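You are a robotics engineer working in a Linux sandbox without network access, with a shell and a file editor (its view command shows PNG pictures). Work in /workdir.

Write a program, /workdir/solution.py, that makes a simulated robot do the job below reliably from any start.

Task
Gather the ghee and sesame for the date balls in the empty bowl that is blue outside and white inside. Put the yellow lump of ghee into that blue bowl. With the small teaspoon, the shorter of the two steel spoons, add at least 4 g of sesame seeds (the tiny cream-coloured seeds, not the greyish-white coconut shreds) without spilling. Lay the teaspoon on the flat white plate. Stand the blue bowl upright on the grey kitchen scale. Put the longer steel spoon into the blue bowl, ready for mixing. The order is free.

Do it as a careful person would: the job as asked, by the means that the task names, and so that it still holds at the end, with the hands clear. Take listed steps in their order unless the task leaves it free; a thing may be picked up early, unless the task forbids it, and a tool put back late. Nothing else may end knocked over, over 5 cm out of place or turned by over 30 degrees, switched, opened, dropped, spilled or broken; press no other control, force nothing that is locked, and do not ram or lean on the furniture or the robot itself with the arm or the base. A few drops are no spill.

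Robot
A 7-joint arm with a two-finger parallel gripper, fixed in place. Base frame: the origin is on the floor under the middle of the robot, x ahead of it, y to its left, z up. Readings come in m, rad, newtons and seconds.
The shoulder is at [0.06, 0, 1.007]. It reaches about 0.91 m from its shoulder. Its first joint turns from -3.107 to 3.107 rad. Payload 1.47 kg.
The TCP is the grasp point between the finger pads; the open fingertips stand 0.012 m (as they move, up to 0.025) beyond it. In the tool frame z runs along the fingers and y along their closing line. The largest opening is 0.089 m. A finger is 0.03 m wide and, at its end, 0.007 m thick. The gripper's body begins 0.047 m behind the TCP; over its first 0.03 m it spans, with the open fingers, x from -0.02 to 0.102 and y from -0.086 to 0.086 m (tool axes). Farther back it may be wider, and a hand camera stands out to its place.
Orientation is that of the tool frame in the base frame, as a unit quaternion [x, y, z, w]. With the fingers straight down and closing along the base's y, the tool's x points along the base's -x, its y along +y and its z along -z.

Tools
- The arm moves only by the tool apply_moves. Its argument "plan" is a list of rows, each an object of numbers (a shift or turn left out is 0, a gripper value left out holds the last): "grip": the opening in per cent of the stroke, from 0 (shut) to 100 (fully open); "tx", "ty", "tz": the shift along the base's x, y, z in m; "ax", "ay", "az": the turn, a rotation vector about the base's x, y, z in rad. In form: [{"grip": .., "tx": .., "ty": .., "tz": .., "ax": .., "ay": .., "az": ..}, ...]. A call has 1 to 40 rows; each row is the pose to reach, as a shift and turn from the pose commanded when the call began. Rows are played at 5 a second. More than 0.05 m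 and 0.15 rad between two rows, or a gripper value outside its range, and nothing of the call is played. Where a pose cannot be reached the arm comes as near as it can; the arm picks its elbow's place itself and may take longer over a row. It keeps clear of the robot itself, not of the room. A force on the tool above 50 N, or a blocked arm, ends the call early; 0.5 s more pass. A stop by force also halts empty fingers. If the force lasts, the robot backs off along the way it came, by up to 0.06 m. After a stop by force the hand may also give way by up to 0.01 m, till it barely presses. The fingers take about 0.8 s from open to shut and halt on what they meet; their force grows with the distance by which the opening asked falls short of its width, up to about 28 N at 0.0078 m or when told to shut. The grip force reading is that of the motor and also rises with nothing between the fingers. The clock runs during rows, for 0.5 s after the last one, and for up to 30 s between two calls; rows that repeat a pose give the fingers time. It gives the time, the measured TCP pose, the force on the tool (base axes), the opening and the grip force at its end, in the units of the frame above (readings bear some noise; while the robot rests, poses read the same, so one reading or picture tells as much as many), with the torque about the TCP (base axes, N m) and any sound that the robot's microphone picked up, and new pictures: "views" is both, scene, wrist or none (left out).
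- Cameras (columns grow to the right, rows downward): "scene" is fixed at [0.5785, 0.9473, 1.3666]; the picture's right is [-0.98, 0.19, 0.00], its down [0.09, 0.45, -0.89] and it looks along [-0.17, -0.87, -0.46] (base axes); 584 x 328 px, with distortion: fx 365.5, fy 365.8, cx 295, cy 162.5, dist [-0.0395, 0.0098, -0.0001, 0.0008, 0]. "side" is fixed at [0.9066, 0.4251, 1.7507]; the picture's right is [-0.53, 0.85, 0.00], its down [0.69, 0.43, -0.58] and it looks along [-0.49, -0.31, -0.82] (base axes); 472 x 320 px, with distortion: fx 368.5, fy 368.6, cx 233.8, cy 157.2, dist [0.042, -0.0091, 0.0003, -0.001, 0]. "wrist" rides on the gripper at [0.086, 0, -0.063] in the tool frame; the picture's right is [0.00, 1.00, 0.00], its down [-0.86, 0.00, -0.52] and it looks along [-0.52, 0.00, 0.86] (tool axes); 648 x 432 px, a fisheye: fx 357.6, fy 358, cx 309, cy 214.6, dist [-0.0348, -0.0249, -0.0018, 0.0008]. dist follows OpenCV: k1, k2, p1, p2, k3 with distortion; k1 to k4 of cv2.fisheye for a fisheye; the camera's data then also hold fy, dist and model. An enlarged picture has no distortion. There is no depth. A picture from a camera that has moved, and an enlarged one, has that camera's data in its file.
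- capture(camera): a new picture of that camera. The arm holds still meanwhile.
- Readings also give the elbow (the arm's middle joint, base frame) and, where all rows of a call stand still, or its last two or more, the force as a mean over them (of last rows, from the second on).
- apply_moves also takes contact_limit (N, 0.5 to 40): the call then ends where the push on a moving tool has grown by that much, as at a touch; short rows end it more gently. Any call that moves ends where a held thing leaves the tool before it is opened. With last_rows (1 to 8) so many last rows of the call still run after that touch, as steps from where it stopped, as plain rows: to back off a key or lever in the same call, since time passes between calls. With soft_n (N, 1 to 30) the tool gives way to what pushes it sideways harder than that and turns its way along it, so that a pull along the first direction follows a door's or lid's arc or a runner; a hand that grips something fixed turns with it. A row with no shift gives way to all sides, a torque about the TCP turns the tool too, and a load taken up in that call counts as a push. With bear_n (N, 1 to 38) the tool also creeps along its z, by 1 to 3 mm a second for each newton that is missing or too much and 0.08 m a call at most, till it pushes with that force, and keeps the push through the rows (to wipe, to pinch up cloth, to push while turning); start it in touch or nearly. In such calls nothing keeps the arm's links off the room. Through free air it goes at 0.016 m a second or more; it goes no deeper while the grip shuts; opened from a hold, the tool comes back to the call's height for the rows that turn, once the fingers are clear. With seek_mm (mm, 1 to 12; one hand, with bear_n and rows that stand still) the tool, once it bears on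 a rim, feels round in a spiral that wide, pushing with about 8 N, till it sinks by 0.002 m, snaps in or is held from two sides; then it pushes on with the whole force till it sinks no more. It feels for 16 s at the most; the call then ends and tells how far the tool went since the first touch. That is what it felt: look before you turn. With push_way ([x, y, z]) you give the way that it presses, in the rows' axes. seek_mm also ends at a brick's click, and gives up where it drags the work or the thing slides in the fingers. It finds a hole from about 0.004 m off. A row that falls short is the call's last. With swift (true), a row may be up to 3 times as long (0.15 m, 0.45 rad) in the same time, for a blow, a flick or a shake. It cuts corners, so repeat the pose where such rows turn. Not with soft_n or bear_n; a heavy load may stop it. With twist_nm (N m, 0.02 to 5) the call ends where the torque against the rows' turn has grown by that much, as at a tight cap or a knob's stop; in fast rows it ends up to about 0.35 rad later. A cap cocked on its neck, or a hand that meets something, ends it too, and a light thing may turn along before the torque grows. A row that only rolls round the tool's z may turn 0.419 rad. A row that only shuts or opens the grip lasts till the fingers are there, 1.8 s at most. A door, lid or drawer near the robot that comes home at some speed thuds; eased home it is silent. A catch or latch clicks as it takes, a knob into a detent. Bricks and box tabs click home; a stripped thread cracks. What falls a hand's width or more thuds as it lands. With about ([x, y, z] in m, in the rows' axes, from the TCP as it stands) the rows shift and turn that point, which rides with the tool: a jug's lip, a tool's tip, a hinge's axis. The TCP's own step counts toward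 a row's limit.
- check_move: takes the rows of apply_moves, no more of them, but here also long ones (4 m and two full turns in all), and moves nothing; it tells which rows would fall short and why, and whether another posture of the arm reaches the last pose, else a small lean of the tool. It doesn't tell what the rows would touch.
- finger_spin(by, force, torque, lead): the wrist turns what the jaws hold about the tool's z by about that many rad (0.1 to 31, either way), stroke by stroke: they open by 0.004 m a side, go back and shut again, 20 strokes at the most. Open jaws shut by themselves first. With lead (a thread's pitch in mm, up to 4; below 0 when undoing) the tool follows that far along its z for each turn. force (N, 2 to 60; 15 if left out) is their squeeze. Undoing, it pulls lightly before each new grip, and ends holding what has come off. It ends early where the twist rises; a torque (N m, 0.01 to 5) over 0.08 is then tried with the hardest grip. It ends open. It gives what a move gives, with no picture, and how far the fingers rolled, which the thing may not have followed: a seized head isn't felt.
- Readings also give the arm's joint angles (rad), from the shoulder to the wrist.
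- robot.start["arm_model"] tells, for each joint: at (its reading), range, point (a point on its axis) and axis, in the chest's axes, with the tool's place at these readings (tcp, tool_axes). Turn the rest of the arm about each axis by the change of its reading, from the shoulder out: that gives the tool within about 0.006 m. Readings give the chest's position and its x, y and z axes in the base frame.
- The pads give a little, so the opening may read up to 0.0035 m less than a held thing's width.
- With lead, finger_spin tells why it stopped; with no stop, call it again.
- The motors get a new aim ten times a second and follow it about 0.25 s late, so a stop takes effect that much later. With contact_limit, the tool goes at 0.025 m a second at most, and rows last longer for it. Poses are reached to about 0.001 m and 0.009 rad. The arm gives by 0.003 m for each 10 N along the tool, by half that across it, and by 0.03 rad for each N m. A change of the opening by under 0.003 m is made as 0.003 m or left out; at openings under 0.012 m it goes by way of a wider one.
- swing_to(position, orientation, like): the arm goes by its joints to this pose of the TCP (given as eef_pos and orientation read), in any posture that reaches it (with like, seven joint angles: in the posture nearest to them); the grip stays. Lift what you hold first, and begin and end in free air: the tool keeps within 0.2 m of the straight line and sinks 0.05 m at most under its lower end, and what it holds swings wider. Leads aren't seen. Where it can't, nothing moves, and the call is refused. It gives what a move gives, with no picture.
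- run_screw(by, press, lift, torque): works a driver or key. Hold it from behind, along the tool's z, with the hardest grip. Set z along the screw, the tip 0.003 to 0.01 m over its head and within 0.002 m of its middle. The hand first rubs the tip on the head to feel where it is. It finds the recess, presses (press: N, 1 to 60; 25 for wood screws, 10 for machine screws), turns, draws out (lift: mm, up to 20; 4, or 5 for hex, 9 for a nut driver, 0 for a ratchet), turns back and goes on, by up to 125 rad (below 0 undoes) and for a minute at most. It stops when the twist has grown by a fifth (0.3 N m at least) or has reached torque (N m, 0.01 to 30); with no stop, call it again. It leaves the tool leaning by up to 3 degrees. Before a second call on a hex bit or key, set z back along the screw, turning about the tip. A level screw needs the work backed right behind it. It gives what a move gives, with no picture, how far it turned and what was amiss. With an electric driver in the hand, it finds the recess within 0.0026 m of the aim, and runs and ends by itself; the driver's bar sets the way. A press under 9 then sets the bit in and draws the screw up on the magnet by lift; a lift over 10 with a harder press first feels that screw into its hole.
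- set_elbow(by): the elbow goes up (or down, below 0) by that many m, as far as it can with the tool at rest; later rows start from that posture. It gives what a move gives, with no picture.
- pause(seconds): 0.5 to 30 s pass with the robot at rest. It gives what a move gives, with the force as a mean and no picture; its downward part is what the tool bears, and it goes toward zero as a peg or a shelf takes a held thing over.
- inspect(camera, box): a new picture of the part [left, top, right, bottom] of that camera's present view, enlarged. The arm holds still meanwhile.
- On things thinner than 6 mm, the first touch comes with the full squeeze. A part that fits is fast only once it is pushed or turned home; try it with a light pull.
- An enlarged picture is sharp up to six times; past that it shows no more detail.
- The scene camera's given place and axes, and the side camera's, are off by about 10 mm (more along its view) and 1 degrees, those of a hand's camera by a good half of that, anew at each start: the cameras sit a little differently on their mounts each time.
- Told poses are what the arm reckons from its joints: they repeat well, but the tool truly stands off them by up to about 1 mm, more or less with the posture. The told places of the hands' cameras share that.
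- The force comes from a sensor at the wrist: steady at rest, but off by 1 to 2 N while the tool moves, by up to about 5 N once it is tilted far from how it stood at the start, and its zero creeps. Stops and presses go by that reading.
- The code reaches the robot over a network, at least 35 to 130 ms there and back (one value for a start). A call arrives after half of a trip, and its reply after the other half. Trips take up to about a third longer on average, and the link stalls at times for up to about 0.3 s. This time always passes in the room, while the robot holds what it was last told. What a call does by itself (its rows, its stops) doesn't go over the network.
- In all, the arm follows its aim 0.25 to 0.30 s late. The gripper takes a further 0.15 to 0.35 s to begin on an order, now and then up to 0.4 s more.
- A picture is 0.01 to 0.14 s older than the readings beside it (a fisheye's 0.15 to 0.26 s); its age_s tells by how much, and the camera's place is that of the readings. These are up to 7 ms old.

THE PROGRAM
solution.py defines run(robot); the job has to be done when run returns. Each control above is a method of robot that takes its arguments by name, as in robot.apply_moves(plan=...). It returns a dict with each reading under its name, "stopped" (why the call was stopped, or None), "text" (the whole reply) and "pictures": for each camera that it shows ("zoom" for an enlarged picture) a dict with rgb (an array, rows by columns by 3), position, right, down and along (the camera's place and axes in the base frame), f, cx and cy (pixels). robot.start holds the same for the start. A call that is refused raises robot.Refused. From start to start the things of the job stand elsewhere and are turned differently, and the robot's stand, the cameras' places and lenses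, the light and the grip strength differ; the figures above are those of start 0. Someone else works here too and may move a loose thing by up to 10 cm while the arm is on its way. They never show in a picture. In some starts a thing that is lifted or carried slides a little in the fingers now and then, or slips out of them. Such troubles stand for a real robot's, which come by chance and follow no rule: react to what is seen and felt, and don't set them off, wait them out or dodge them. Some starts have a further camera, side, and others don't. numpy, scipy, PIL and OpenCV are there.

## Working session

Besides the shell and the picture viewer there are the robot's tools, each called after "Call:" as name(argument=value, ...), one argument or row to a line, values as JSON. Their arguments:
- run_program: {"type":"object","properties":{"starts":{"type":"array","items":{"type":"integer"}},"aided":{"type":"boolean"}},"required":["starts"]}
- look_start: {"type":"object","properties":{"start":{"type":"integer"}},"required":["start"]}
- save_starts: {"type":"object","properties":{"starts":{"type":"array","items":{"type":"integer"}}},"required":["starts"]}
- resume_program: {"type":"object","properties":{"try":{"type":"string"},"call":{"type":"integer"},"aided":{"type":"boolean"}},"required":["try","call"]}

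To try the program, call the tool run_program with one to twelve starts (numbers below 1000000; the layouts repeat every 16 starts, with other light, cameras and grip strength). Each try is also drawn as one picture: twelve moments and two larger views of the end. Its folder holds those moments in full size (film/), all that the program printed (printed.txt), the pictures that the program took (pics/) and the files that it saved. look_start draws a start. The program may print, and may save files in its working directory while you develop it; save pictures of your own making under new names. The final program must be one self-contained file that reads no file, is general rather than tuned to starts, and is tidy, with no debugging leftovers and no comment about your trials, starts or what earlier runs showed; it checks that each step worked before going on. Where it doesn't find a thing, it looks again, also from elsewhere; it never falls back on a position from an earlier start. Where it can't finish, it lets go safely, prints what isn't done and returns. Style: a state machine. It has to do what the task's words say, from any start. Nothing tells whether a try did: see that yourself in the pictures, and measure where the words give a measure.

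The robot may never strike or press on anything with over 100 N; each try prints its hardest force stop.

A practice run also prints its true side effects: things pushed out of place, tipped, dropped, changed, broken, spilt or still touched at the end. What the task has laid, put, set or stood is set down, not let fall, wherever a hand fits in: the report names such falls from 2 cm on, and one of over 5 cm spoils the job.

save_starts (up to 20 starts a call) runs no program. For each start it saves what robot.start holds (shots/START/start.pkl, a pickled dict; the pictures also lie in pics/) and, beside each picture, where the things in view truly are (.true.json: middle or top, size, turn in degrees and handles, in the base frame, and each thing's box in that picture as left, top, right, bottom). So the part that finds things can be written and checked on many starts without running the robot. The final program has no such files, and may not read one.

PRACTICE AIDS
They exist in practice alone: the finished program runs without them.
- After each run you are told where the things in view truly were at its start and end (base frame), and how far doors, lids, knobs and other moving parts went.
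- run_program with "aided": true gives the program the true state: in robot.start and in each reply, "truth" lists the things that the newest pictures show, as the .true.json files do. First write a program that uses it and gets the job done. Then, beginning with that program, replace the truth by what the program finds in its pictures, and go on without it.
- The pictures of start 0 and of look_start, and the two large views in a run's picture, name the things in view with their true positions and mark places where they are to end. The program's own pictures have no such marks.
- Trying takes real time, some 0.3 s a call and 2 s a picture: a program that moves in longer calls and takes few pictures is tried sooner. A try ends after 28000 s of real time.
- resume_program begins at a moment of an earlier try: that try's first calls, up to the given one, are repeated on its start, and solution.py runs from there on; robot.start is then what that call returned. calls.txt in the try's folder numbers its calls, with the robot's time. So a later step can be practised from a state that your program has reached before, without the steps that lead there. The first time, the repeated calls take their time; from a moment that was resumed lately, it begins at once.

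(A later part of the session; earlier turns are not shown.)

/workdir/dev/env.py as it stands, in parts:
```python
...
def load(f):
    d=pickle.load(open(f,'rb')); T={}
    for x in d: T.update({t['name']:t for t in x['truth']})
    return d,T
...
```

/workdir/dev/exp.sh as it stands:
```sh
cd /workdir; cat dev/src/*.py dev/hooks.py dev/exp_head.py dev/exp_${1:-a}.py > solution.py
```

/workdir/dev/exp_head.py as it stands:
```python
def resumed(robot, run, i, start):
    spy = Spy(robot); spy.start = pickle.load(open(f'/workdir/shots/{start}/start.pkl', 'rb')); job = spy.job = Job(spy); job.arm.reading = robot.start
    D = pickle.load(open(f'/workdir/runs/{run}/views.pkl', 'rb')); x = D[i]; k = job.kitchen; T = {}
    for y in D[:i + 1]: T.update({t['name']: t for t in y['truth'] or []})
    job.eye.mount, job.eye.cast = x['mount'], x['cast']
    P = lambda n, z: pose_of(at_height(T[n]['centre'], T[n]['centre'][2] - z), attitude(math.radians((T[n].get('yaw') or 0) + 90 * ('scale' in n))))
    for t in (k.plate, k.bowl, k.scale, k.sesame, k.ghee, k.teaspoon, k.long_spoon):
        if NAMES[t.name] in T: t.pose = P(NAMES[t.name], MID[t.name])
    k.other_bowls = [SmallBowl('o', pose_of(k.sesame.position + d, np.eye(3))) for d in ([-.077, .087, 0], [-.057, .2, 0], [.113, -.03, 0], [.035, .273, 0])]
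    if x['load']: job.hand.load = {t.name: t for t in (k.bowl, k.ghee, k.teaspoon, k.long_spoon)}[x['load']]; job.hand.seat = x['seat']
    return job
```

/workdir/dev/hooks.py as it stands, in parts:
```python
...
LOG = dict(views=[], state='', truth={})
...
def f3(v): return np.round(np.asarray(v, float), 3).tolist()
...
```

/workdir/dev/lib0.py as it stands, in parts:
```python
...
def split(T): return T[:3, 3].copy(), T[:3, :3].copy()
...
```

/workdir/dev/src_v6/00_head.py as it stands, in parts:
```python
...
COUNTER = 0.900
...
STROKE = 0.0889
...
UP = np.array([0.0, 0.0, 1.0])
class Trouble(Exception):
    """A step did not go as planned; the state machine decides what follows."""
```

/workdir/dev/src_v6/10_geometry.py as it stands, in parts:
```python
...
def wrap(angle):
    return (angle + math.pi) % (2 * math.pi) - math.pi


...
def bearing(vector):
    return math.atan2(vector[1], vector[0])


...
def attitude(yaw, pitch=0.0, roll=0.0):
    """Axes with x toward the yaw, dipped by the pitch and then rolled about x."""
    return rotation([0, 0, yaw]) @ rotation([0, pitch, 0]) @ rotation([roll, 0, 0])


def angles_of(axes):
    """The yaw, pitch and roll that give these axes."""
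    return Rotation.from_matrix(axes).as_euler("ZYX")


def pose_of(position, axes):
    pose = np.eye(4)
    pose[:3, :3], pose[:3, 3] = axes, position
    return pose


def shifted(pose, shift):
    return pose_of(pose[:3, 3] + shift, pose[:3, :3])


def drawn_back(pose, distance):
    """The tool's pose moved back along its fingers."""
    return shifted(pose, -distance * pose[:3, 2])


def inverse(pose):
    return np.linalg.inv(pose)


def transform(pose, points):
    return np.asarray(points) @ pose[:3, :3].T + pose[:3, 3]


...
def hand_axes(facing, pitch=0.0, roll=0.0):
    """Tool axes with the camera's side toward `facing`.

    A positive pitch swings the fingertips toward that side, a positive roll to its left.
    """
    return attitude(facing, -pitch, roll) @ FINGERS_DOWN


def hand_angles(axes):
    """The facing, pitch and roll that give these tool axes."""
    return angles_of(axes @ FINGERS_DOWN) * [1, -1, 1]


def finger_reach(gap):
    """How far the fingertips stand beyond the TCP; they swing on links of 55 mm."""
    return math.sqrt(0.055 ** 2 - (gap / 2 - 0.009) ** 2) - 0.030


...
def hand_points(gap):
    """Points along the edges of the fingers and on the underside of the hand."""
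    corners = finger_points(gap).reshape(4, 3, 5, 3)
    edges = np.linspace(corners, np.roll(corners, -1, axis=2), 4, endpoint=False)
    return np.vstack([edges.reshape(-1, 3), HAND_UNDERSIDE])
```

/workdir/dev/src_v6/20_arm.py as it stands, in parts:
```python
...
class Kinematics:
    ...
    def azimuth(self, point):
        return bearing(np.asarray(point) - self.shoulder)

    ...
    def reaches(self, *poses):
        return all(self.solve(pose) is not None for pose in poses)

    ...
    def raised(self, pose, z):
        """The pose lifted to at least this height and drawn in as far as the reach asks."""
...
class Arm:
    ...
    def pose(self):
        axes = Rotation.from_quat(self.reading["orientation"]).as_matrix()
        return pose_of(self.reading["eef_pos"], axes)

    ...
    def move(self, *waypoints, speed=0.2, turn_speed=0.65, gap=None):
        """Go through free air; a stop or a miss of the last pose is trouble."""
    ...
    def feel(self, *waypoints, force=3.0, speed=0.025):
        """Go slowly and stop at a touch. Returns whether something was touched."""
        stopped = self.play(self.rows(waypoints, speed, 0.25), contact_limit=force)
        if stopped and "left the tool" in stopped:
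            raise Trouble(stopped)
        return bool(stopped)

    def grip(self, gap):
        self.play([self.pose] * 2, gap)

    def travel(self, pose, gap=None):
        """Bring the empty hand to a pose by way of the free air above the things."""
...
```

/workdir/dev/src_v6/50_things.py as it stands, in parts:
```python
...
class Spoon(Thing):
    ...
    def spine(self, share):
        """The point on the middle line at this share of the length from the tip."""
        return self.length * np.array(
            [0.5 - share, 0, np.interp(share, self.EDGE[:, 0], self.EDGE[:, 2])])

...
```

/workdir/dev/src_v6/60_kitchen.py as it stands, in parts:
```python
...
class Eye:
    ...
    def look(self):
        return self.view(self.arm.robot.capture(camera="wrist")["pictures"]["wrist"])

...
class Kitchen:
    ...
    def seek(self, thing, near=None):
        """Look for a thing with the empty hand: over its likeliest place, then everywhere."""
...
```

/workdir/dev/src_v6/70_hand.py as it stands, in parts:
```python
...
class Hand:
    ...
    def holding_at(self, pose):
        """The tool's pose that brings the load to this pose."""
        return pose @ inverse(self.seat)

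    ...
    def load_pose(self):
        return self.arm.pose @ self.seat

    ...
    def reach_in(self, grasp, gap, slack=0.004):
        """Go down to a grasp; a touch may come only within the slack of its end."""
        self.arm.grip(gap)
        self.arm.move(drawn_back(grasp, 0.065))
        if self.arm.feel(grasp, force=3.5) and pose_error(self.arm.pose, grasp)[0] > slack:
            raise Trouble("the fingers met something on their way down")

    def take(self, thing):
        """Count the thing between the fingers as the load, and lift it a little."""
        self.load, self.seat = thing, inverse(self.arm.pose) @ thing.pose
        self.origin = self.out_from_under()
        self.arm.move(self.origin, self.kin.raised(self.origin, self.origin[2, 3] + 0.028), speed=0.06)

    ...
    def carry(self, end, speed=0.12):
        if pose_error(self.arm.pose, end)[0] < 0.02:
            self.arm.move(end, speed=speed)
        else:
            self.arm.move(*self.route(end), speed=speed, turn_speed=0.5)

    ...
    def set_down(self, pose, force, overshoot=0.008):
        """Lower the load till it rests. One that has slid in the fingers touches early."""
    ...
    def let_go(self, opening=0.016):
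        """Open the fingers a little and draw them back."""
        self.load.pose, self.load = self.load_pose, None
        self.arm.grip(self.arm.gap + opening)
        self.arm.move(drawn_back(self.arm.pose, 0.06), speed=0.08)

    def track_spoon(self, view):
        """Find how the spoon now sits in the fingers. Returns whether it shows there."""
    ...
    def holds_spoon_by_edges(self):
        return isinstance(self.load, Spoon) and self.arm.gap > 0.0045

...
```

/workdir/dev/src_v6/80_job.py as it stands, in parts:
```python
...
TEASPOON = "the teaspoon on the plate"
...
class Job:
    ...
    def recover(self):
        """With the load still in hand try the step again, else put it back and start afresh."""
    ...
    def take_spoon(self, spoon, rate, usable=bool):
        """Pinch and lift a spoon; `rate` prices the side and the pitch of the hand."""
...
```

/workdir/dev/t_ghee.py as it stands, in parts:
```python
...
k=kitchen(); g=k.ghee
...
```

View /workdir/runs/031_start205/film.png

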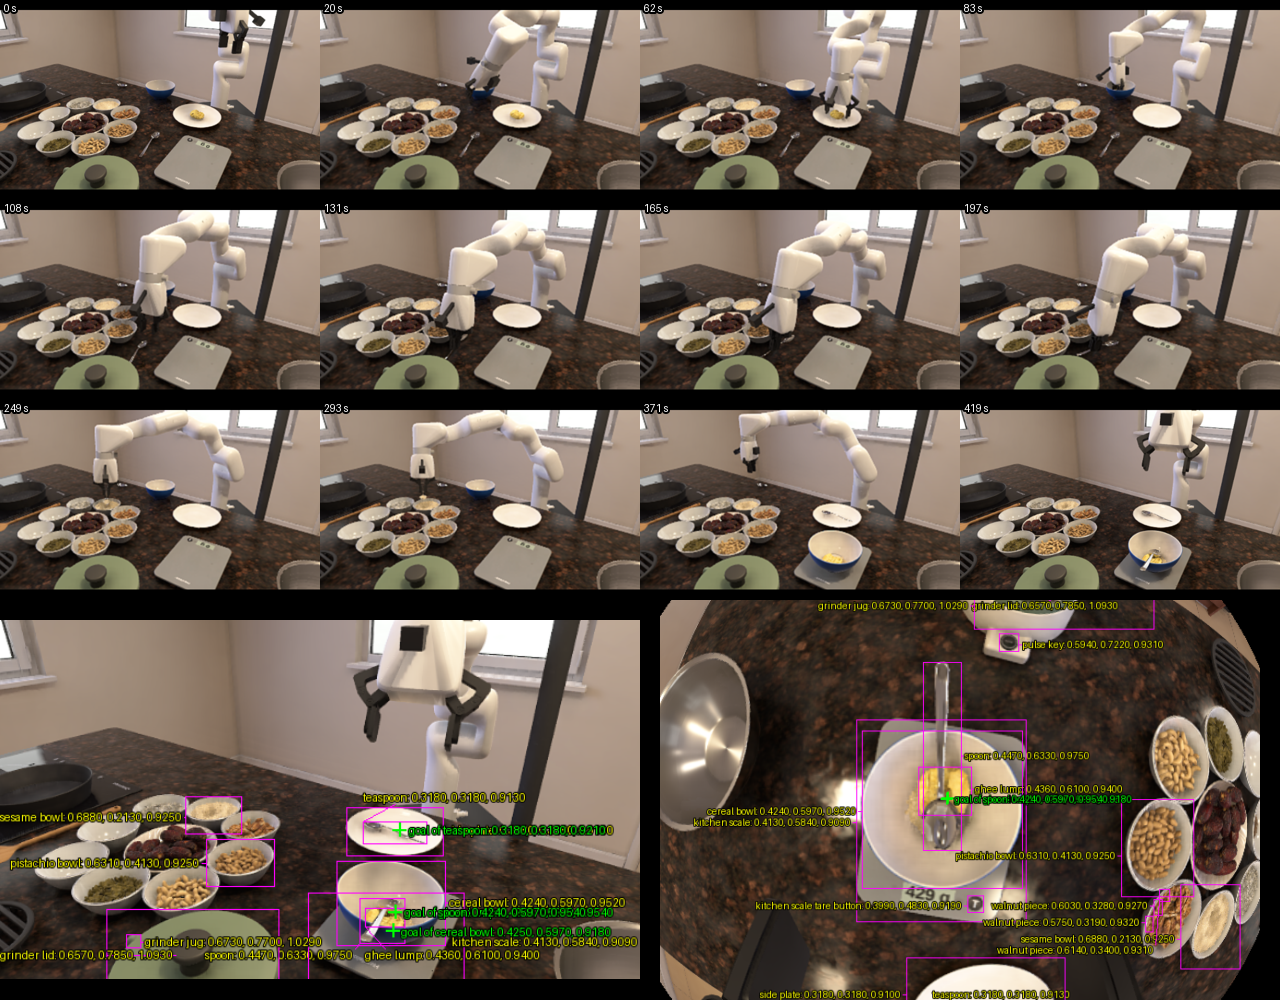

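```bash
cd /workdir; ls runs/031_start205 runs/031_start205/film; ls runs/031_start205/pics | tail -30; cat runs/031_start205/pics/$(ls runs/031_start205/pics | grep json | tail -1); cat dev/t_disp.py; cat runs/031_start205/calls.txt | cut -c1-200 | sed -n 25,100p
```

```text
runs/031_start205:
calls.txt
film
film.png
pics
printed.txt
solution.py

runs/031_start205/film:
00_0s.png
01_20s.png
02_62s.png
03_83s.png
04_108s.png
05_131s.png
06_165s.png
07_197s.png
08_249s.png
09_293s.png
10_371s.png
11_419s.png
180_wrist.json
180_wrist.png
183_wrist.json
183_wrist.png
186_wrist.json
186_wrist.png
194_wrist.json
194_wrist.png
198_wrist.json
198_wrist.png
206_wrist.json
206_wrist.png
213_wrist.json
213_wrist.png
214_wrist.json
214_wrist.png
217_wrist.json
217_wrist.png
224_wrist.json
224_wrist.png
226_wrist.json
226_wrist.png
235_wrist.json
235_wrist.png
238_wrist.json
238_wrist.png
241_wrist.json
241_wrist.png
245_wrist.json
245_wrist.png
{"position": [0.4214, 0.5983, 1.248], "right": [0.8533, -0.5215, 0.0022], "down": [-0.5215, -0.8533, 0.0013], "along": [0.0013, -0.0023, -1.0], "f": 357.6, "cx": 309.0, "cy": 214.6, "fy": 358.0, "dist": [-0.0348, -0.0249, -0.0018, 0.0008], "model": "fisheye", "age_s": 0.248}exec(open('/workdir/dev/env.py').read())
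ims=[]
for f in sorted(glob.glob('/workdir/runs/%s*/views.pkl'%sys.argv[1])):
    D=loadv(f.split('/')[-2]); T={}
    for x in D: T.update(x['T'])
    t=T['kitchen scale']; P=pose_of(at_height(t['centre'],.918),attitude(math.radians(t['yaw']+90)))
    G=np.array([[(x,y,0) for y in np.arange(.06,-.04,-.0007)] for x in np.arange(-.055,-.11,-.0007)])
    row=[u8(x['view'].sample(x['view'].rgb,transform(P,G))) for x in D if x['tag'] in('put_bowl','weigh') and not x['load']][-1:]
    for im in row: cv2.putText(im,f[14:26],(2,10),0,.4,(0,0,255),1); ims.append(im)
cv2.imwrite('/workdir/v/m.jpg',tile(ims,6))
25 53.9 s swing_to
26 55.5 s apply_moves
27 55.6 s capture
28 57.0 s apply_moves
29 58.5 s apply_moves
30 62.3 s apply_moves
31 63.9 s apply_moves
32 65.5 s apply_moves
33 67.1 s apply_moves
34 68.1 s apply_moves
35 69.5 s apply_moves
36 70.9 s apply_moves
37 72.8 s apply_moves
38 77.9 s apply_moves
39 78.0 s capture
40 80.2 s apply_moves
41 83.3 s apply_moves
42 84.8 s apply_moves
43 86.8 s apply_moves
44 88.4 s apply_moves
45 90.1 s swing_to
46 92.1 s apply_moves
47 92.2 s capture
48 95.1 s swing_to
49 97.0 s apply_moves
50 97.0 s capture
51 99.9 s apply_moves
52 101.4 s apply_moves
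53 104.9 s apply_moves
54 106.3 s apply_moves
55 108.3 s apply_moves
56 110.3 s apply_moves
57 111.7 s swing_to
58 113.5 s apply_moves
59 113.5 s capture
60 116.2 s apply_moves
61 117.5 s swing_to
62 119.4 s apply_moves
63 119.4 s capture
64 122.0 s apply_moves
65 123.4 s apply_moves
66 127.5 s apply_moves
67 129.1 s apply_moves
68 130.9 s apply_moves
69 132.8 s apply_moves
70 135.7 s apply_moves
71 137.4 s apply_moves
72 139.2 s apply_moves
73 140.7 s apply_moves
74 142.7 s apply_moves
75 144.7 s apply_moves
76 145.7 s swing_to
77 147.6 s apply_moves
78 147.6 s capture
79 150.2 s apply_moves
80 151.4 s swing_to
81 153.3 s apply_moves
82 153.3 s capture
83 155.9 s apply_moves
84 157.3 s apply_moves
85 161.1 s apply_moves
86 162.7 s apply_moves
87 164.5 s apply_moves
88 166.3 s apply_moves
89 168.1 s apply_moves
90 169.8 s apply_moves
91 171.6 s apply_moves
92 173.1 s apply_moves
93 175.1 s apply_moves
94 176.9 s apply_moves
95 178.0 s swing_to
96 179.8 s apply_moves
97 180.0 s capture
98 182.5 s apply_moves
99 183.9 s swing_to
100 185.7 s apply_moves
```

```bash
cd /workdir; cat > dev/t_end.py <<'EOF'
import sys,glob,json,cv2,numpy as np
ims=[]
for d in sorted(sum((glob.glob('/workdir/runs/%s*'%a) for a in sys.argv[1:]),[])):
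    f=sorted(glob.glob(d+'/pics/*_wrist.png'))[-1]; im=cv2.imread(f)[95:375,190:430]
    im=cv2.resize(im,None,fx=.9,fy=.9,interpolation=cv2.INTER_AREA); cv2.putText(im,d.split('/')[-1],(2,12),0,.45,(0,255,255),1); ims.append(im)
c=min(6,len(ims)); ims+=[ims[0]*0]*(-len(ims)%c)
cv2.imwrite('/workdir/v/m.jpg',np.vstack([np.hstack(ims[i:i+c]) for i in range(0,len(ims),c)]),[1,90])
EOF
python dev/t_end.py 031; cp v/m.jpg v/end.jpg; ls runs/031_start205/pics | grep png | tr '\n' ' '
python - <<'EOF'
import cv2,glob,numpy as np
F=sorted(glob.glob('/workdir/runs/031_start205/pics/*_wrist.png'))
ims=[]
for f in F[11:20]:
    im=cv2.resize(cv2.imread(f)[40:400,130:490],None,fx=.8,fy=.8,interpolation=cv2.INTER_AREA); cv2.putText(im,f[-13:-10],(2,12),0,.45,(0,255,255),1); ims.append(im)
ims+=[ims[0]*0]
cv2.imwrite('/workdir/v/m.jpg',np.vstack([np.hstack(ims[:5]),np.hstack(ims[5:])]))
EOF
```

```text
000_scene.png 000_side.png 000_wrist.png 003_wrist.png 007_wrist.png 010_wrist.png 016_wrist.png 021_wrist.png 024_wrist.png 028_wrist.png 033_wrist.png 048_wrist.png 058_wrist.png 062_wrist.png 073_wrist.png 078_wrist.png 097_wrist.png 101_wrist.png 119_wrist.png 124_wrist.png 131_wrist.png 133_wrist.png 142_wrist.png 146_wrist.png 153_wrist.png 155_wrist.png 165_wrist.png 168_wrist.png 171_wrist.png 180_wrist.png 183_wrist.png 186_wrist.png 194_wrist.png 198_wrist.png 206_wrist.png 213_wrist.png 214_wrist.png 217_wrist.png 224_wrist.png 226_wrist.png 235_wrist.png 238_wrist.png 241_wrist.png 245_wrist.png 
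```

View /workdir/v/end.jpg

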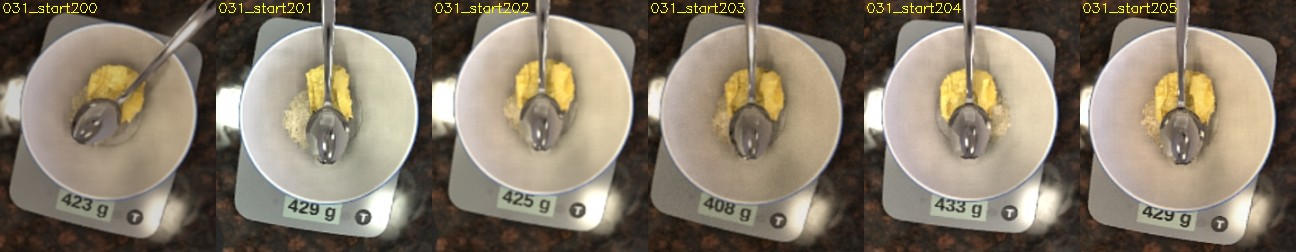

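View /workdir/v/m.jpg

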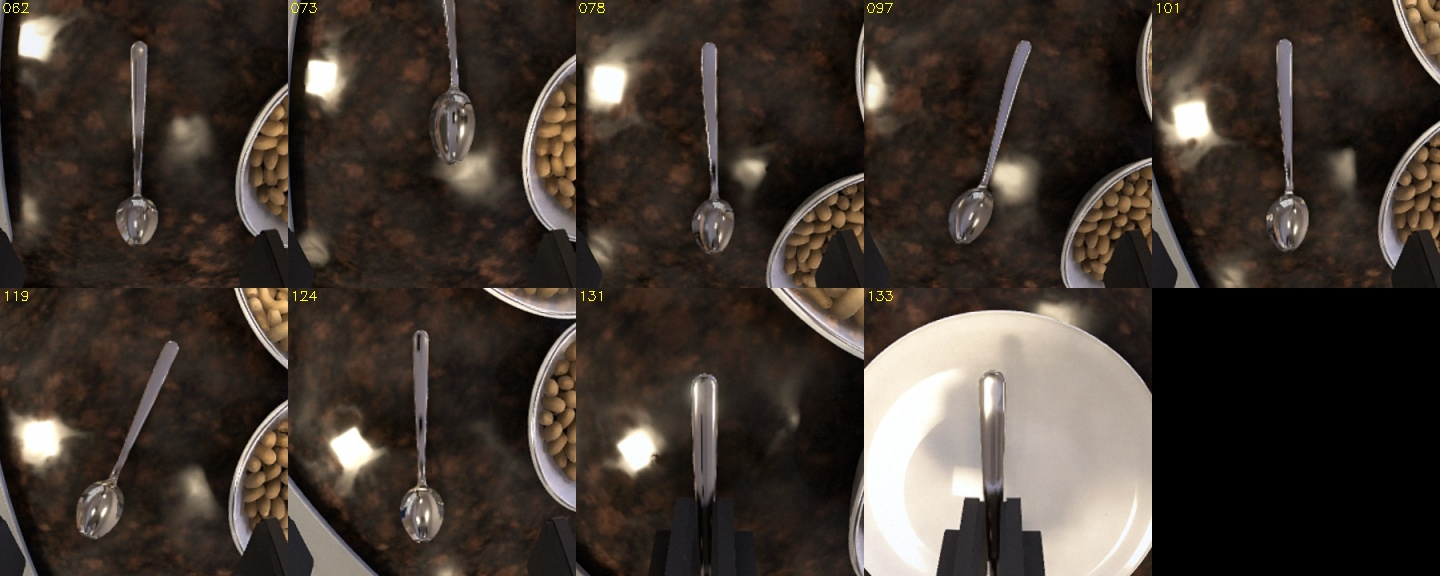

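```bash
cd /workdir; cat > dev/t_end.py <<'EOF'
import sys,glob,json,cv2,numpy as np
cols=[]
for d in sorted(sum((glob.glob('/workdir/runs/%s*'%a) for a in sys.argv[1:]),[])):
    F=sorted(glob.glob(d+'/pics/*_wrist.png')); J=[json.load(open(f[:-3]+'json')) for f in F]; end=np.array(J[-1]['position'])
    near=[i for i,j in enumerate(J) if i>12 and j['along'][2]<-.98 and np.linalg.norm(np.array(j['position'])-end)<.075]
    ims=[]
    for i in (near[0],near[-3],near[-1]):
        im=cv2.imread(F[i])[70:375,190:430]
        im=cv2.resize(im,None,fx=.85,fy=.85,interpolation=cv2.INTER_AREA); cv2.putText(im,d.split('/')[-1]+' '+F[i][-13:-10],(2,12),0,.45,(0,255,255),1); ims.append(im)
    cols.append(np.vstack(ims))
cv2.imwrite('/workdir/v/m.jpg',np.hstack(cols),[1,90])
EOF
python dev/t_end.py 031
```

```text
(no output)
```

View /workdir/v/m.jpg

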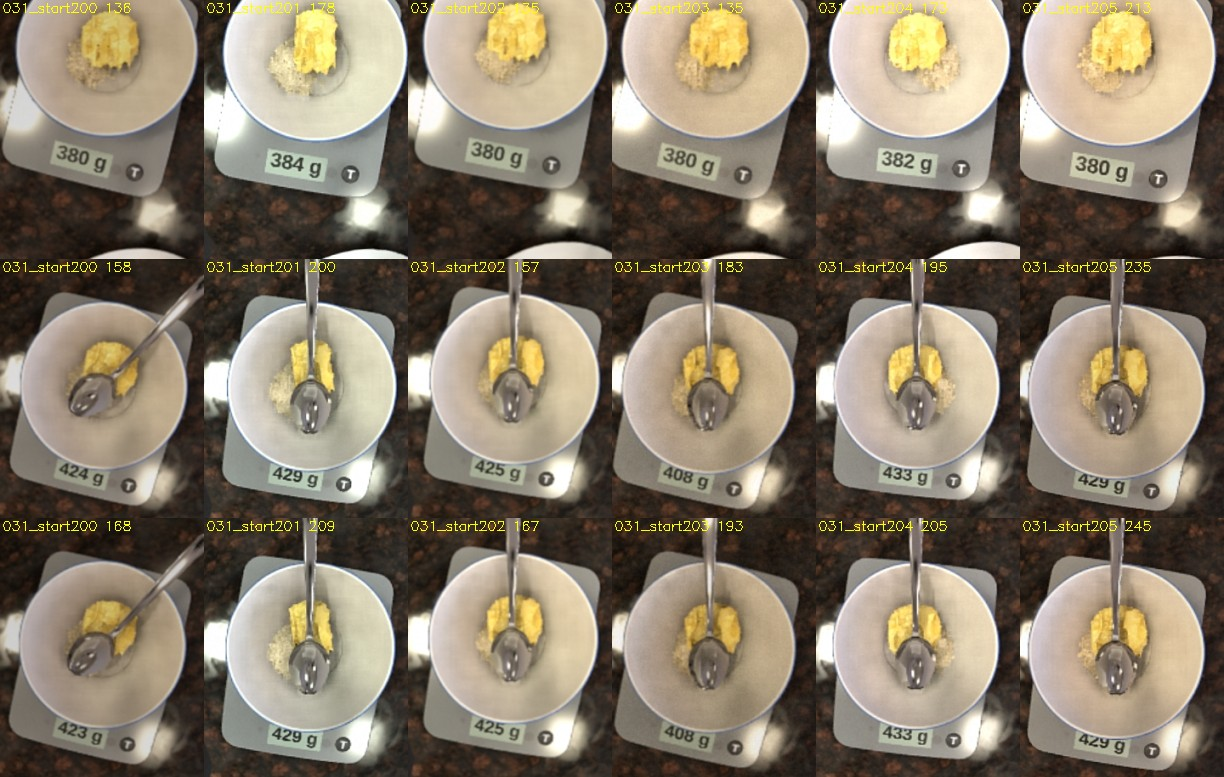

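```bash
cd /workdir; cat > dev/exp_a.py <<'EOF'
def run(robot):
    job = resumed(robot,'023_start120',11,120); k=job.kitchen; h=job.hand; arm=job.arm; s=k.teaspoon
    job.goal=TEASPOON
    spot=np.array([.46,.40,COUNTER+.001]); yaw=job.kin.azimuth(spot)+math.pi/2
    def truth():
        t=LOG['truth'].get('teaspoon',{}); return t.get('tilt'), f3(t.get('centre',[0,0,0]))
    def lay(roll):
        y=min((yaw,yaw+math.pi),key=lambda y:abs(wrap(y-bearing(h.load_pose[:3,0]))))
        down=h.holding_at(pose_of(spot,attitude(y,0,roll)))
        h.carry(shifted(down,.03*UP)); h.set_down(down,2.5); h.let_go()
    def grasp_for(share,slide,gap,pitch=0.15):
        y,dip,roll=angles_of(s.pose[:3,:3]); point=transform(s.pose,s.spine(s.grip_share+slide))
        axes=attitude(y,dip,roll*share)@hand_axes(0,pitch)
        g=drawn_back(pose_of(point,axes),finger_reach(gap)-0.010); hand=transform(g,hand_points(gap))
        short=max(np.max(COUNTER-hand[:,2])-0.002,0); return drawn_back(g,short),short
    def hover():
        for _ in range(2):
            arm.travel(drawn_back(grasp_for(0,0,.022)[0],.08),STROKE)
            if not k.spot(s,job.eye.look()): k.seek(s)
    def regain():
        for _ in range(6):
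            try:
                h.grasps_tried=[]; job.take_spoon(s,lambda hs,p:abs(p-.15)+3*(not hs)); return
            except Trouble as t:
                print('   regain',t); job.troubles.append(None); job.recover()
    V=dict(half=(.5,0,.022),full=(1,0,.016),level=(0,0,.022),neck=(1,-.12,.016),press=(.5,0,.022))
    try:
      for rep,roll in enumerate((.42,-.42,.42)):
        for name,(share,slide,gap) in V.items():
            lay(roll); hover(); note=f'{name} laid {truth()} seen {f3(angles_of(s.pose[:3,:3]))}'
            if name=='press':
                p=transform(s.pose,s.spine(.88)); ax=hand_axes(bearing(s.pose[:3,0])+math.pi/2*np.sign(wrap(job.kin.azimuth(p)-bearing(s.pose[:3,0]))))
                g=drawn_back(pose_of(p,ax),finger_reach(0)); arm.grip(0); arm.move(drawn_back(g,.015)); arm.feel(drawn_back(g,-.004),force=3); arm.move(drawn_back(g,.05),speed=.05)
                hover(); note+=f' pressed {truth()}'
            g,short=grasp_for(share,slide,gap)
            try:
                h.reach_in(g,gap,.007); over=(transform(inverse(arm.pose),transform(s.pose,s.spine(s.grip_share+slide)))[2]); arm.grip(0)
                note+=f' overlap {finger_reach(.007)-over:.4f} gap {arm.gap} Fz {arm.reading["ft_force"][2]}'
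                h.take(s); note+=f' lifted {arm.gap}'
                arm.move(shifted(arm.pose,[.03,0,0]),arm.pose,speed=.03); ok=h.track_spoon(job.eye.look())
                note+=f' later {arm.gap} track {ok} {f3(hand_angles(h.seat[:3,:3].T))}'
                if not h.holds_spoon_by_edges(): raise Trouble('flipped')
                print(note)
            except Trouble as t:
                print(note,'TROUBLE',str(t)[:50]); job.troubles.append(None); job.recover(); regain()
    except Exception: print(traceback.format_exc())
    pickle.dump(LOG['views'], open('views.pkl', 'wb'))
EOF
bash dev/exp.sh a
```

```text
(no output)
```

Call:
resume_program(
  try="023_start120",
  call=57,
  aided=true,
)

```text
start 120: the program ran to its end; ended at 350 s after 127 calls; force stops 0; side effects: none; picture: runs/032_start120/film.png
truly, at the start (base frame, m): ghee lump middle [0.284, 0.354, 0.919]; cereal bowl middle [0.419, 0.151, 0.934], turned -91.0 degrees; teaspoon middle [0.427, 0.477, 0.907], turned 37.0 degrees; sesame bowl middle [0.653, 0.249, 0.925], turned -45.0 degrees; side plate middle [0.283, 0.354, 0.91], turned -45.0 degrees; kitchen scale pan top [0.39, 0.632, 0.918], turned -41.0 degrees; spoon middle [0.724, 0.036, 0.909], turned 164.0 degrees; kitchen scale tare button middle [0.363, 0.518, 0.919], slid to -0.0 (shut 0.0, open 0.002); walnut piece middle [0.539, 0.354, 0.932], turned -19.0 degrees; walnut piece middle [0.544, 0.338, 0.929], turned -42.0 degrees; walnut half middle [0.561, 0.325, 0.933], turned -46.0 degrees; walnut half middle [0.562, 0.307, 0.93], turned -54.0 degrees
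truly, at the end (base frame, m): ghee lump middle [0.486, 0.244, 0.922]; cereal bowl middle [0.47, 0.237, 0.934], turned -92.0 degrees; teaspoon middle [0.46, 0.4, 0.907], turned -44.0 degrees; sesame bowl middle [0.654, 0.248, 0.925], turned -47.0 degrees; side plate middle [0.283, 0.354, 0.91], turned -45.0 degrees; kitchen scale pan top [0.39, 0.632, 0.918], turned -41.0 degrees; spoon middle [0.724, 0.036, 0.909], turned 164.0 degrees; walnut piece middle [0.548, 0.356, 0.932], turned -20.0 degrees; walnut piece middle [0.557, 0.361, 0.925], turned -46.0 degrees; walnut piece middle [0.573, 0.373, 0.928], turned 2.0 degrees; walnut piece middle [0.551, 0.34, 0.929], turned -42.0 degrees; walnut piece middle [0.565, 0.354, 0.927], turned -21.0 degrees; walnut piece middle [0.568, 0.363, 0.921], turned -102.0 degrees; walnut piece middle [0.551, 0.338, 0.918], turned -51.0 degrees; walnut piece middle [0.576, 0.363, 0.927], turned -45.0 degrees; kitchen scale tare button middle [0.363, 0.518, 0.919], slid to -0.0 (shut 0.0, open 0.002)
truly, parts that move: kitchen scale tare button slides from 0 (shut) to 2 (open) mm: -0 at the start, -0 to -0 on the way, -0 at the end
half laid (13, [0.463, 0.402, 0.907]) seen [-0.776, 0.001, -0.25] overlap 0.0041 gap 0.0077 Fz -0.1 lifted 0.0077 later 0.0077 track True [0.006, 0.162, 0.125]
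full laid (13, [0.463, 0.402, 0.907]) seen [-0.781, -0.001, -0.25] overlap 0.0030 gap 0.0077 Fz 0.7 lifted 0.0077 later 0.0077 track True [0.015, 0.191, -0.003]
level laid (13, [0.462, 0.402, 0.907]) seen [-0.769, -0.009, -0.25] overlap 0.0058 gap 0.0077 Fz 0.3 lifted 0.0077 later 0.0032 track False [-0.037, 0.143, 0.254] TROUBLE flipped
neck laid (13, [0.461, 0.403, 0.907]) seen [-0.766, -0.008, -0.25] overlap 0.0064 gap 0.0063 Fz 0.1 lifted 0.0063 later 0.0063 track True [0.006, 0.129, 0.001]
press laid (18, [0.459, 0.399, 0.907]) seen [-0.773, -0.003, 0.25] pressed (5, [0.46, 0.4, 0.907]) overlap 0.0060 gap 0.0077 Fz 0.2 lifted 0.0077 later 0.0077 track True [0.024, 0.172, 0.0]
Traceback (most recent call last):
  File "solution.py", line 1870, in run
    lay(roll); hover(); note=f'{name} laid {truth()} seen {f3(angles_of(s.pose[:3,:3]))}'
    ~~~^^^^^^
  File "solution.py", line 1850, in lay
    h.carry(shifted(down,.03*UP)); h.set_down(down,2.5); h.let_go()
                                                         ~~~~~~~~^^
  File "solution.py", line 1299, in let_go
    self.arm.move(drawn_back(self.arm.pose, 0.06), speed=0.08)
    ~~~~~~~~~~~~~^^^^^^^^^^^^^^^^^^^^^^^^^^^^^^^^^^^^^^^^^^^^^
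  File "solution.py", line 305, in move
    raise Trouble("the arm fell short of its aim")
<run_path>.Trouble: the arm fell short of its aim
```

```bash
cd /workdir; python - <<'EOF'
s=open('dev/exp_a.py').read()
s=s.replace("spot=np.array([.46,.40,COUNTER+.001])","spot=np.array([.44,.44,COUNTER+.001])")
s=s.replace("h.carry(shifted(down,.03*UP)); h.set_down(down,2.5); h.let_go()","""if not job.kin.reaches(down,drawn_back(down,.06)): down=h.holding_at(pose_of(spot,attitude(y+math.pi,0,roll)))
        arm.move(job.kin.raised(arm.pose,COUNTER+.06),shifted(down,.04*UP),speed=.1); h.set_down(down,2.5); h.let_go()""")
s=s.replace("V=dict(half=(.5,0,.022),full=(1,0,.016),level=(0,0,.022),neck=(1,-.12,.016),press=(.5,0,.022))","V=dict(half=(.5,0,.022),neck=(1,-.06,.022),press=(.5,0,.022))")
s=s.replace("enumerate((.42,-.42,.42))","enumerate((.42,-.42,.36,-.36,.5))")
s=s.replace("arm.move(shifted(arm.pose,[.03,0,0]),arm.pose,speed=.03)","arm.move(shifted(arm.pose,[.03,0,0]),arm.pose,speed=.008)")
s=s.replace("pressed {truth()}'","pressed {truth()} {f3(angles_of(s.pose[:3,:3]))}'")
open('dev/exp_a.py','w').write(s)
EOF
bash dev/exp.sh a; grep -h "sight teaspoon" runs/02[0-3]*/log.txt | grep -o "tilt.*" | sort | uniq -c | sort -rn | head -20;  grep -h "sight long" runs/02[0-9]*/log.txt | grep -o "tilt.*" | sort | uniq -c | sort -rn | head -20
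```

```text
     32 tilt 0/0
     15 tilt 0/5
      4 tilt 0/3
      2 tilt 14/18
     54 tilt 0/0
      2 tilt 14/17
      2 tilt 0/4
```

Call:
resume_program(
  try="023_start120",
  call=57,
  aided=true,
)

```text
start 120: the program ran to its end; ended at 781 s after 322 calls; force stops 0; side effects: teaspoon is still touched; picture: runs/033_start120/film.png
truly, at the start (base frame, m): ghee lump middle [0.284, 0.354, 0.919]; cereal bowl middle [0.419, 0.151, 0.934], turned -91.0 degrees; teaspoon middle [0.427, 0.477, 0.907], turned 37.0 degrees; sesame bowl middle [0.653, 0.249, 0.925], turned -45.0 degrees; side plate middle [0.283, 0.354, 0.91], turned -45.0 degrees; kitchen scale pan top [0.39, 0.632, 0.918], turned -41.0 degrees; spoon middle [0.724, 0.036, 0.909], turned 164.0 degrees; kitchen scale tare button middle [0.363, 0.518, 0.919], slid to -0.0 (shut 0.0, open 0.002); walnut piece middle [0.539, 0.354, 0.932], turned -19.0 degrees; walnut piece middle [0.544, 0.338, 0.929], turned -42.0 degrees; walnut half middle [0.561, 0.325, 0.933], turned -46.0 degrees; walnut half middle [0.562, 0.307, 0.93], turned -54.0 degrees
truly, at the end (base frame, m): ghee lump middle [0.486, 0.244, 0.922]; cereal bowl middle [0.47, 0.237, 0.934], turned -92.0 degrees; teaspoon middle [0.441, 0.453, 0.944], turned 111.0 degrees; sesame bowl middle [0.653, 0.249, 0.925], turned -45.0 degrees; side plate middle [0.283, 0.354, 0.91], turned -45.0 degrees; kitchen scale pan top [0.39, 0.632, 0.918], turned -41.0 degrees; spoon middle [0.724, 0.036, 0.909], turned 164.0 degrees; walnut piece middle [0.539, 0.354, 0.932], turned -19.0 degrees; kitchen scale tare button middle [0.363, 0.518, 0.919], slid to -0.0 (shut 0.0, open 0.002); walnut piece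 middle [0.557, 0.353, 0.927], turned -20.0 degrees; walnut piece middle [0.544, 0.338, 0.929], turned -42.0 degrees; walnut piece middle [0.579, 0.375, 0.931], turned -45.0 degrees; pistachio bowl middle [0.596, 0.449, 0.925], turned -45.0 degrees; walnut piece middle [0.583, 0.362, 0.934], turned -48.0 degrees; walnut half middle [0.561, 0.325, 0.933], turned -46.0 degrees; walnut piece middle [0.578, 0.341, 0.929], turned -52.0 degrees
truly, parts that move: kitchen scale tare button slides from 0 (shut) to 2 (open) mm: -0 at the start, -0 to -0 on the way, -0 at the end
ss laid (18, [0.439, 0.44, 0.907]) seen [-0.708, 0.0, 0.25] pressed (0, [0.441, 0.441, 0.907]) [-0.696, 0.0, 0.0] overlap 0.0062 gap 0.0077 Fz 0.0 lifted 0.0077 later 0.0077 track True [0.008, 0.13, -0.005]
half laid (18, [0.442, 0.441, 0.907]) seen [2.419, 0.001, 0.25] overlap 0.0040 gap 0.0077 Fz 0.3 lifted 0.0077 later 0.0077 track True [0.006, 0.131, -0.124]
neck laid (18, [0.441, 0.444, 0.907]) seen [2.42, 0.0, 0.25] overlap 0.0038 gap 0.0073 Fz 0.5 lifted 0.0073 later 0.0073 track True [-0.006, 0.148, -0.0]
press laid (5, [0.439, 0.441, 0.907]) seen [2.416, 0.0, 0.0] pressed (0, [0.439, 0.441, 0.907]) [2.424, 0.0, 0.0] overlap 0.0062 gap 0.0077 Fz 0.4 lifted 0.0077 later 0.0077 track True [-0.006, 0.144, 0.002]
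half laid (13, [0.444, 0.442, 0.907]) seen [-0.705, -0.006, -0.25] overlap 0.0040 gap 0.0077 Fz 2.3 lifted 0.0077 later 0.0077 track True [-0.006, 0.131, 0.131]
neck laid (13, [0.442, 0.443, 0.907]) seen [-0.704, -0.002, -0.25] overlap 0.0042 gap 0.0066 Fz 0.4 lifted 0.0066 later 0.0066 track True [0.002, 0.145, 0.004]
press laid (13, [0.442, 0.443, 0.907]) seen [-0.699, -0.005, -0.25] pressed (0, [0.441, 0.442, 0.907]) [-0.69, 0.0, 0.0] overlap 0.0064 gap 0.0077 Fz 0.2 lifted 0.0077 later 0.0077 track True [0.009, 0.129, 0.0]
half laid (5, [0.441, 0.441, 0.907]) seen [2.427, 0.0, 0.0] overlap 0.0063 gap 0.0077 Fz 0.4 lifted 0.0077 later 0.0077 track True [0.001, 0.142, 0.001]
neck laid (18, [0.441, 0.443, 0.907]) seen [2.432, -0.006, 0.25] overlap 0.0041 gap 0.0073 Fz 0.2 lifted 0.0073 later 0.0073 track True [-0.005, 0.176, -0.001]
press laid (18, [0.44, 0.443, 0.907]) seen [2.416, -0.002, 0.25] pressed (0, [0.439, 0.442, 0.907]) [2.431, 0.0, 0.0] overlap 0.0063 gap 0.0077 Fz 3.5 lifted 0.0077 later 0.0077 track True [-0.0, 0.134, -0.004]
half laid (13, [0.443, 0.442, 0.907]) seen [-0.706, -0.0, -0.25] overlap 0.0041 gap 0.0077 Fz 0.5 lifted 0.0077 later 0.0077 track True [-0.007, 0.131, 0.128]
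Traceback (most recent call last):
  File "solution.py", line 1871, in run
    lay(roll); hover(); note=f'{name} laid {truth()} seen {f3(angles_of(s.pose[:3,:3]))}'
    ~~~^^^^^^
  File "solution.py", line 1851, in lay
    arm.move(job.kin.raised(arm.pose,COUNTER+.06),shifted(down,.04*UP),speed=.1); h.set_down(down,2.5); h.let_go()
    ~~~~~~~~^^^^^^^^^^^^^^^^^^^^^^^^^^^^^^^^^^^^^^^^^^^^^^^^^^^^^^^^^^^^^^^^^^^^
  File "solution.py", line 305, in move
    raise Trouble("the arm fell short of its aim")
<run_path>.Trouble: the arm fell short of its aim
```

```bash
cd /workdir; cut -c1-230 runs/033_start120/printed.txt | head -8; echo; grep -n "tilt 14" -A16 runs/029_start123/log.txt | cut -c1-200 | head -70
```

```text
half laid (13, [0.443, 0.442, 0.907]) seen [-0.706, -0.006, -0.25] overlap 0.0039 gap 0.0077 Fz 0.2 lifted 0.0077 later 0.0077 track True [0.008, 0.15, 0.129]
neck laid (13, [0.443, 0.443, 0.907]) seen [-0.706, -0.006, -0.25] overlap 0.0038 gap 0.0066 Fz -0.1 lifted 0.0066 later 0.0066 track True [-0.005, 0.131, 0.003]
press laid (18, [0.439, 0.44, 0.907]) seen [-0.708, 0.0, 0.25] pressed (0, [0.441, 0.441, 0.907]) [-0.696, 0.0, 0.0] overlap 0.0062 gap 0.0077 Fz 0.0 lifted 0.0077 later 0.0077 track True [0.008, 0.13, -0.005]
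half laid (18, [0.442, 0.441, 0.907]) seen [2.419, 0.001, 0.25] overlap 0.0040 gap 0.0077 Fz 0.3 lifted 0.0077 later 0.0077 track True [0.006, 0.131, -0.124]
neck laid (18, [0.441, 0.444, 0.907]) seen [2.42, 0.0, 0.25] overlap 0.0038 gap 0.0073 Fz 0.5 lifted 0.0073 later 0.0073 track True [-0.006, 0.148, -0.0]
press laid (5, [0.439, 0.441, 0.907]) seen [2.416, 0.0, 0.0] pressed (0, [0.439, 0.441, 0.907]) [2.424, 0.0, 0.0] overlap 0.0062 gap 0.0077 Fz 0.4 lifted 0.0077 later 0.0077 track True [-0.006, 0.144, 0.002]
half laid (13, [0.444, 0.442, 0.907]) seen [-0.705, -0.006, -0.25] overlap 0.0040 gap 0.0077 Fz 2.3 lifted 0.0077 later 0.0077 track True [-0.006, 0.131, 0.131]
neck laid (13, [0.442, 0.443, 0.907]) seen [-0.704, -0.002, -0.25] overlap 0.0042 gap 0.0066 Fz 0.4 lifted 0.0066 later 0.0066 track True [0.002, 0.145, 0.004]

116:   sight teaspoon (0.69, [0.468, 0.365, 0.9]) err [0.0, -0.002, -0.0] yaw 50/50.0 tilt 14/18
117-   apply_moves 5 t 146.4 p [0.411, 0.363, 1.091] F [-0.1, 0.6, 0.9] gap 0.0888 gf 0.0 q7 -0.262 q3 0.089 
118-   swing_to 0 t 147.5 p [0.461, 0.335, 1.09] F [-0.3, -0.1, 0.8] gap 0.0888 gf 0.2 q7 -0.269 q3 0.017 
119-   apply_moves 6 t 149.3 p [0.46, 0.334, 1.005] F [-0.4, -0.4, 0.3] gap 0.0888 gf 0.0 q7 -0.302 q3 0.03 
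120-   pic 15 capture
121:   sight teaspoon (0.77, [0.467, 0.364, 0.9]) err [-0.0, -0.002, -0.0] yaw 50/50.0 tilt 14/18
122-   apply_moves 2 t 152.2 p [0.46, 0.334, 1.006] F [-0.2, -0.3, 0.4] gap 0.0221 gf 0.1 q7 -0.302 q3 0.03 
123-   apply_moves 4 t 153.6 p [0.461, 0.337, 0.99] F [-0.1, -0.1, 0.9] gap 0.0221 gf 0.1 q7 -0.304 q3 0.033 
124-   apply_moves 15 t 157.3 p [0.461, 0.349, 0.929] F [-0.7, -0.1, 1.5] gap 0.0221 gf 0.2 q7 -0.311 q3 0.051 stopped in row 15: the force on the tool changed by as much as was asked; the commanded p
125-   apply_moves 2 t 159.0 p [0.461, 0.349, 0.929] F [-0.5, -0.1, 0.8] gap 0.0076 gf 28.2 q7 -0.311 q3 0.051 
126-   apply_moves 6 t 160.8 p [0.461, 0.349, 0.957] F [0.1, 0.4, -0.1] gap 0.0076 gf 28.0 q7 -0.297 q3 0.052 
127-   pic 16 capture
128:   track True 0.66 moved [0.0, 0.001, 0.002] [-0.0, 0.002, -0.0] angles [0.017, 0.148, -0.126] err [-0.001, -0.001, 0.001] yaw 50/51.0 tilt 14/16
129-scoop 160.8
130-   apply_moves 17 t 163.4 p [0.478, 0.335, 1.0] F [0.0, 0.1, 0.4] gap 0.0 gf 23.2 q7 -0.415 q3 0.038 stopped in row 4: the held thing left the tool; the commanded pose is now the measured one
131-TROUBLE stopped in row 4: the held thing left the tool; the commanded pose is now the measured one
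132-recover 163.4
133-   apply_moves 2 t 165.0 p [0.478, 0.336, 1.0] F [0.0, 0.1, 0.4] gap 0.0199 gf 0.1 q7 -0.415 q3 0.038 
134-   apply_moves 5 t 166.6 p [0.478, 0.335, 1.089] F [-0.3, 0.5, 0.5] gap 0.0199 gf 0.1 q7 -0.374 q3 0.042 
135-   swing_to 0 t 168.0 p [0.452, 0.324, 1.121] F [0.2, 0.3, 1.5] gap 0.0199 gf 0.0 q7 -0.007 q3 0.007 
136-   apply_moves 4 t 169.9 p [0.453, 0.325, 1.121] F [0.6, 0.0, 1.3] gap 0.0888 gf 0.0 q7 -0.002 q3 0.01 
137-   pic 17 capture
138:   sight teaspoon (0.77, [0.457, 0.352, 0.9]) err [0.0, -0.001, -0.0] yaw 44/44.0 tilt 14/18
139-take_teaspoon 169.9
140-   swing_to 0 t 172.4 p [0.447, 0.323, 1.09] F [0.0, 0.2, 0.3] gap 0.0888 gf 0.0 q7 -0.157 q3 -0.047 
141-   apply_moves 6 t 174.2 p [0.447, 0.323, 1.005] F [0.1, -0.1, 0.3] gap 0.0888 gf 0.0 q7 -0.197 q3 -0.037 
142-   pic 18 capture
143:   sight teaspoon (0.75, [0.456, 0.352, 0.9]) err [-0.001, -0.001, -0.0] yaw 44/44.0 tilt 14/18
144-   apply_moves 2 t 176.9 p [0.447, 0.323, 1.005] F [-0.3, -0.2, 0.5] gap 0.0221 gf 0.0 q7 -0.197 q3 -0.037 
145-   apply_moves 4 t 178.3 p [0.447, 0.326, 0.99] F [-0.2, 0.0, 0.5] gap 0.0216 gf 0.1 q7 -0.199 q3 -0.031 
146-   apply_moves 15 t 182.1 p [0.449, 0.338, 0.929] F [-0.6, 0.8, 1.1] gap 0.0216 gf 0.1 q7 -0.201 q3 -0.012 stopped in row 15: the force on the tool changed by as much as was asked; the commanded p
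147-   apply_moves 2 t 183.7 p [0.449, 0.338, 0.929] F [-0.5, 0.8, 0.0] gap 0.0076 gf 28.8 q7 -0.201 q3 -0.012 
148-   apply_moves 6 t 185.2 p [0.448, 0.338, 0.958] F [-0.4, 0.4, 0.1] gap 0.0 gf 22.3 q7 -0.185 q3 -0.01 stopped in row 6: the held thing left the tool; the commanded pose is now the measured one
149-TROUBLE stopped in row 6: the held thing left the tool; the commanded pose is now the measured one
150-recover 185.2
151-   apply_moves 2 t 186.8 p [0.448, 0.338, 0.957] F [-0.2, 0.4, 0.2] gap 0.0199 gf 0.0 q7 -0.185 q3 -0.01 
152-   apply_moves 7 t 188.8 p [0.447, 0.328, 1.007] F [-0.3, 0.5, 0.2] gap 0.0199 gf 0.1 q7 -0.178 q3 -0.016 
153-   apply_moves 5 t 190.4 p [0.447, 0.328, 1.09] F [-0.4, 0.5, 0.4] gap 0.0199 gf 0.0 q7 -0.145 q3 -0.009 
154-   swing_to 0 t 191.8 p [0.426, 0.324, 1.121] F [-0.6, -0.2, 1.2] gap 0.0199 gf 0.1 q7 -0.002 q3 0.003 
155-   apply_moves 4 t 194.0 p [0.426, 0.324, 1.121] F [-0.5, -0.1, 1.3] gap 0.0888 gf 0.0 q7 -0.003 q3 0.005 
156-   pic 19 capture
157-   sight teaspoon (0.73, [0.453, 0.351, 0.9]) err [-0.0, -0.001, 0.0] yaw 44/43.0 tilt 0/13
158-take_teaspoon 194.0
159-   swing_to 0 t 196.4 p [0.434, 0.332, 1.09] F [0.0, 0.7, 0.2] gap 0.0888 gf 0.0 q7 -0.045 q3 0.005 
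--
162:   sight teaspoon (0.78, [0.453, 0.349, 0.9]) err [-0.001, -0.002, -0.0] yaw 43/43.0 tilt 14/13
163-   apply_moves 2 t 200.8 p [0.434, 0.332, 1.004] F [0.3, 0.5, 0.4] gap 0.0221 gf 0.0 q7 -0.045 q3 0.016 
164-   apply_moves 4 t 202.2 p [0.426, 0.342, 0.991] F [-0.2, 0.2, 0.2] gap 0.0221 gf 0.1 q7 0.108 q3 0.059 
165-   apply_moves 16 t 206.2 p [0.439, 0.342, 0.929] F [-0.4, 0.0, 0.7] gap 0.0221 gf 0.0 q7 0.131 q3 0.054 stopped in row 16: the force on the tool changed by as much as was asked; the commanded po
166-   apply_moves 2 t 207.8 p [0.439, 0.342, 0.929] F [0.0, 0.3, 0.3] gap 0.0076 gf 28.2 q7 0.131 q3 0.054 
167-   apply_moves 6 t 209.7 p [0.439, 0.342, 0.957] F [-0.3, 0.4, 0.2] gap 0.0076 gf 27.9 q7 0.115 q3 0.059 
168-   pic 21 capture
169:   track True 0.68 moved [0.0, -0.0, -0.001] [-0.002, -0.008, -0.028] angles [0.007, 0.139, 0.131] err [-0.0, -0.002, -0.001] yaw 42/42.0 tilt 14/15
170-scoop 209.7
171-   apply_moves 23 t 215.8 p [0.622, 0.301, 1.001] F [0.5, 0.9, -0.3] gap 0.0076 gf 27.9 q7 1.695 q3 -0.108 
172-DROP teaspoon
173-   apply_moves 2 t 217.4 p [0.622, 0.301, 1.001] F [0.2, 0.4, 0.1] gap 0.0212 gf 0.0 q7 1.695 q3 -0.108 
174-TROUBLE the held thing left the tool
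175-recover 217.4
176-   apply_moves 2 t 218.8 p [0.622, 0.301, 1.001] F [0.1, 0.3, 0.1] gap 0.0332 gf 0.2 q7 1.695 q3 -0.108 
177-   apply_moves 5 t 220.4 p [0.622, 0.302, 1.09] F [0.6, 0.5, 0.2] gap 0.0332 gf 0.0 q7 1.642 q3 -0.108 
178-   swing_to 0 t 223.1 p [0.596, 0.268, 1.122] F [0.3, 1.0, 0.9] gap 0.0332 gf 0.1 q7 -0.002 q3 -0.002 
179-   apply_moves 4 t 225.1 p [0.596, 0.268, 1.12] F [0.1, 1.0, 1.4] gap 0.0884 gf 0.0 q7 0.0 q3 -0.002 
180-   pic 22 capture
181-   sight teaspoon None 
182-   pic 23 capture
183-   sight teaspoon None 
184-   pic 24 capture
185-   sight teaspoon None 
```

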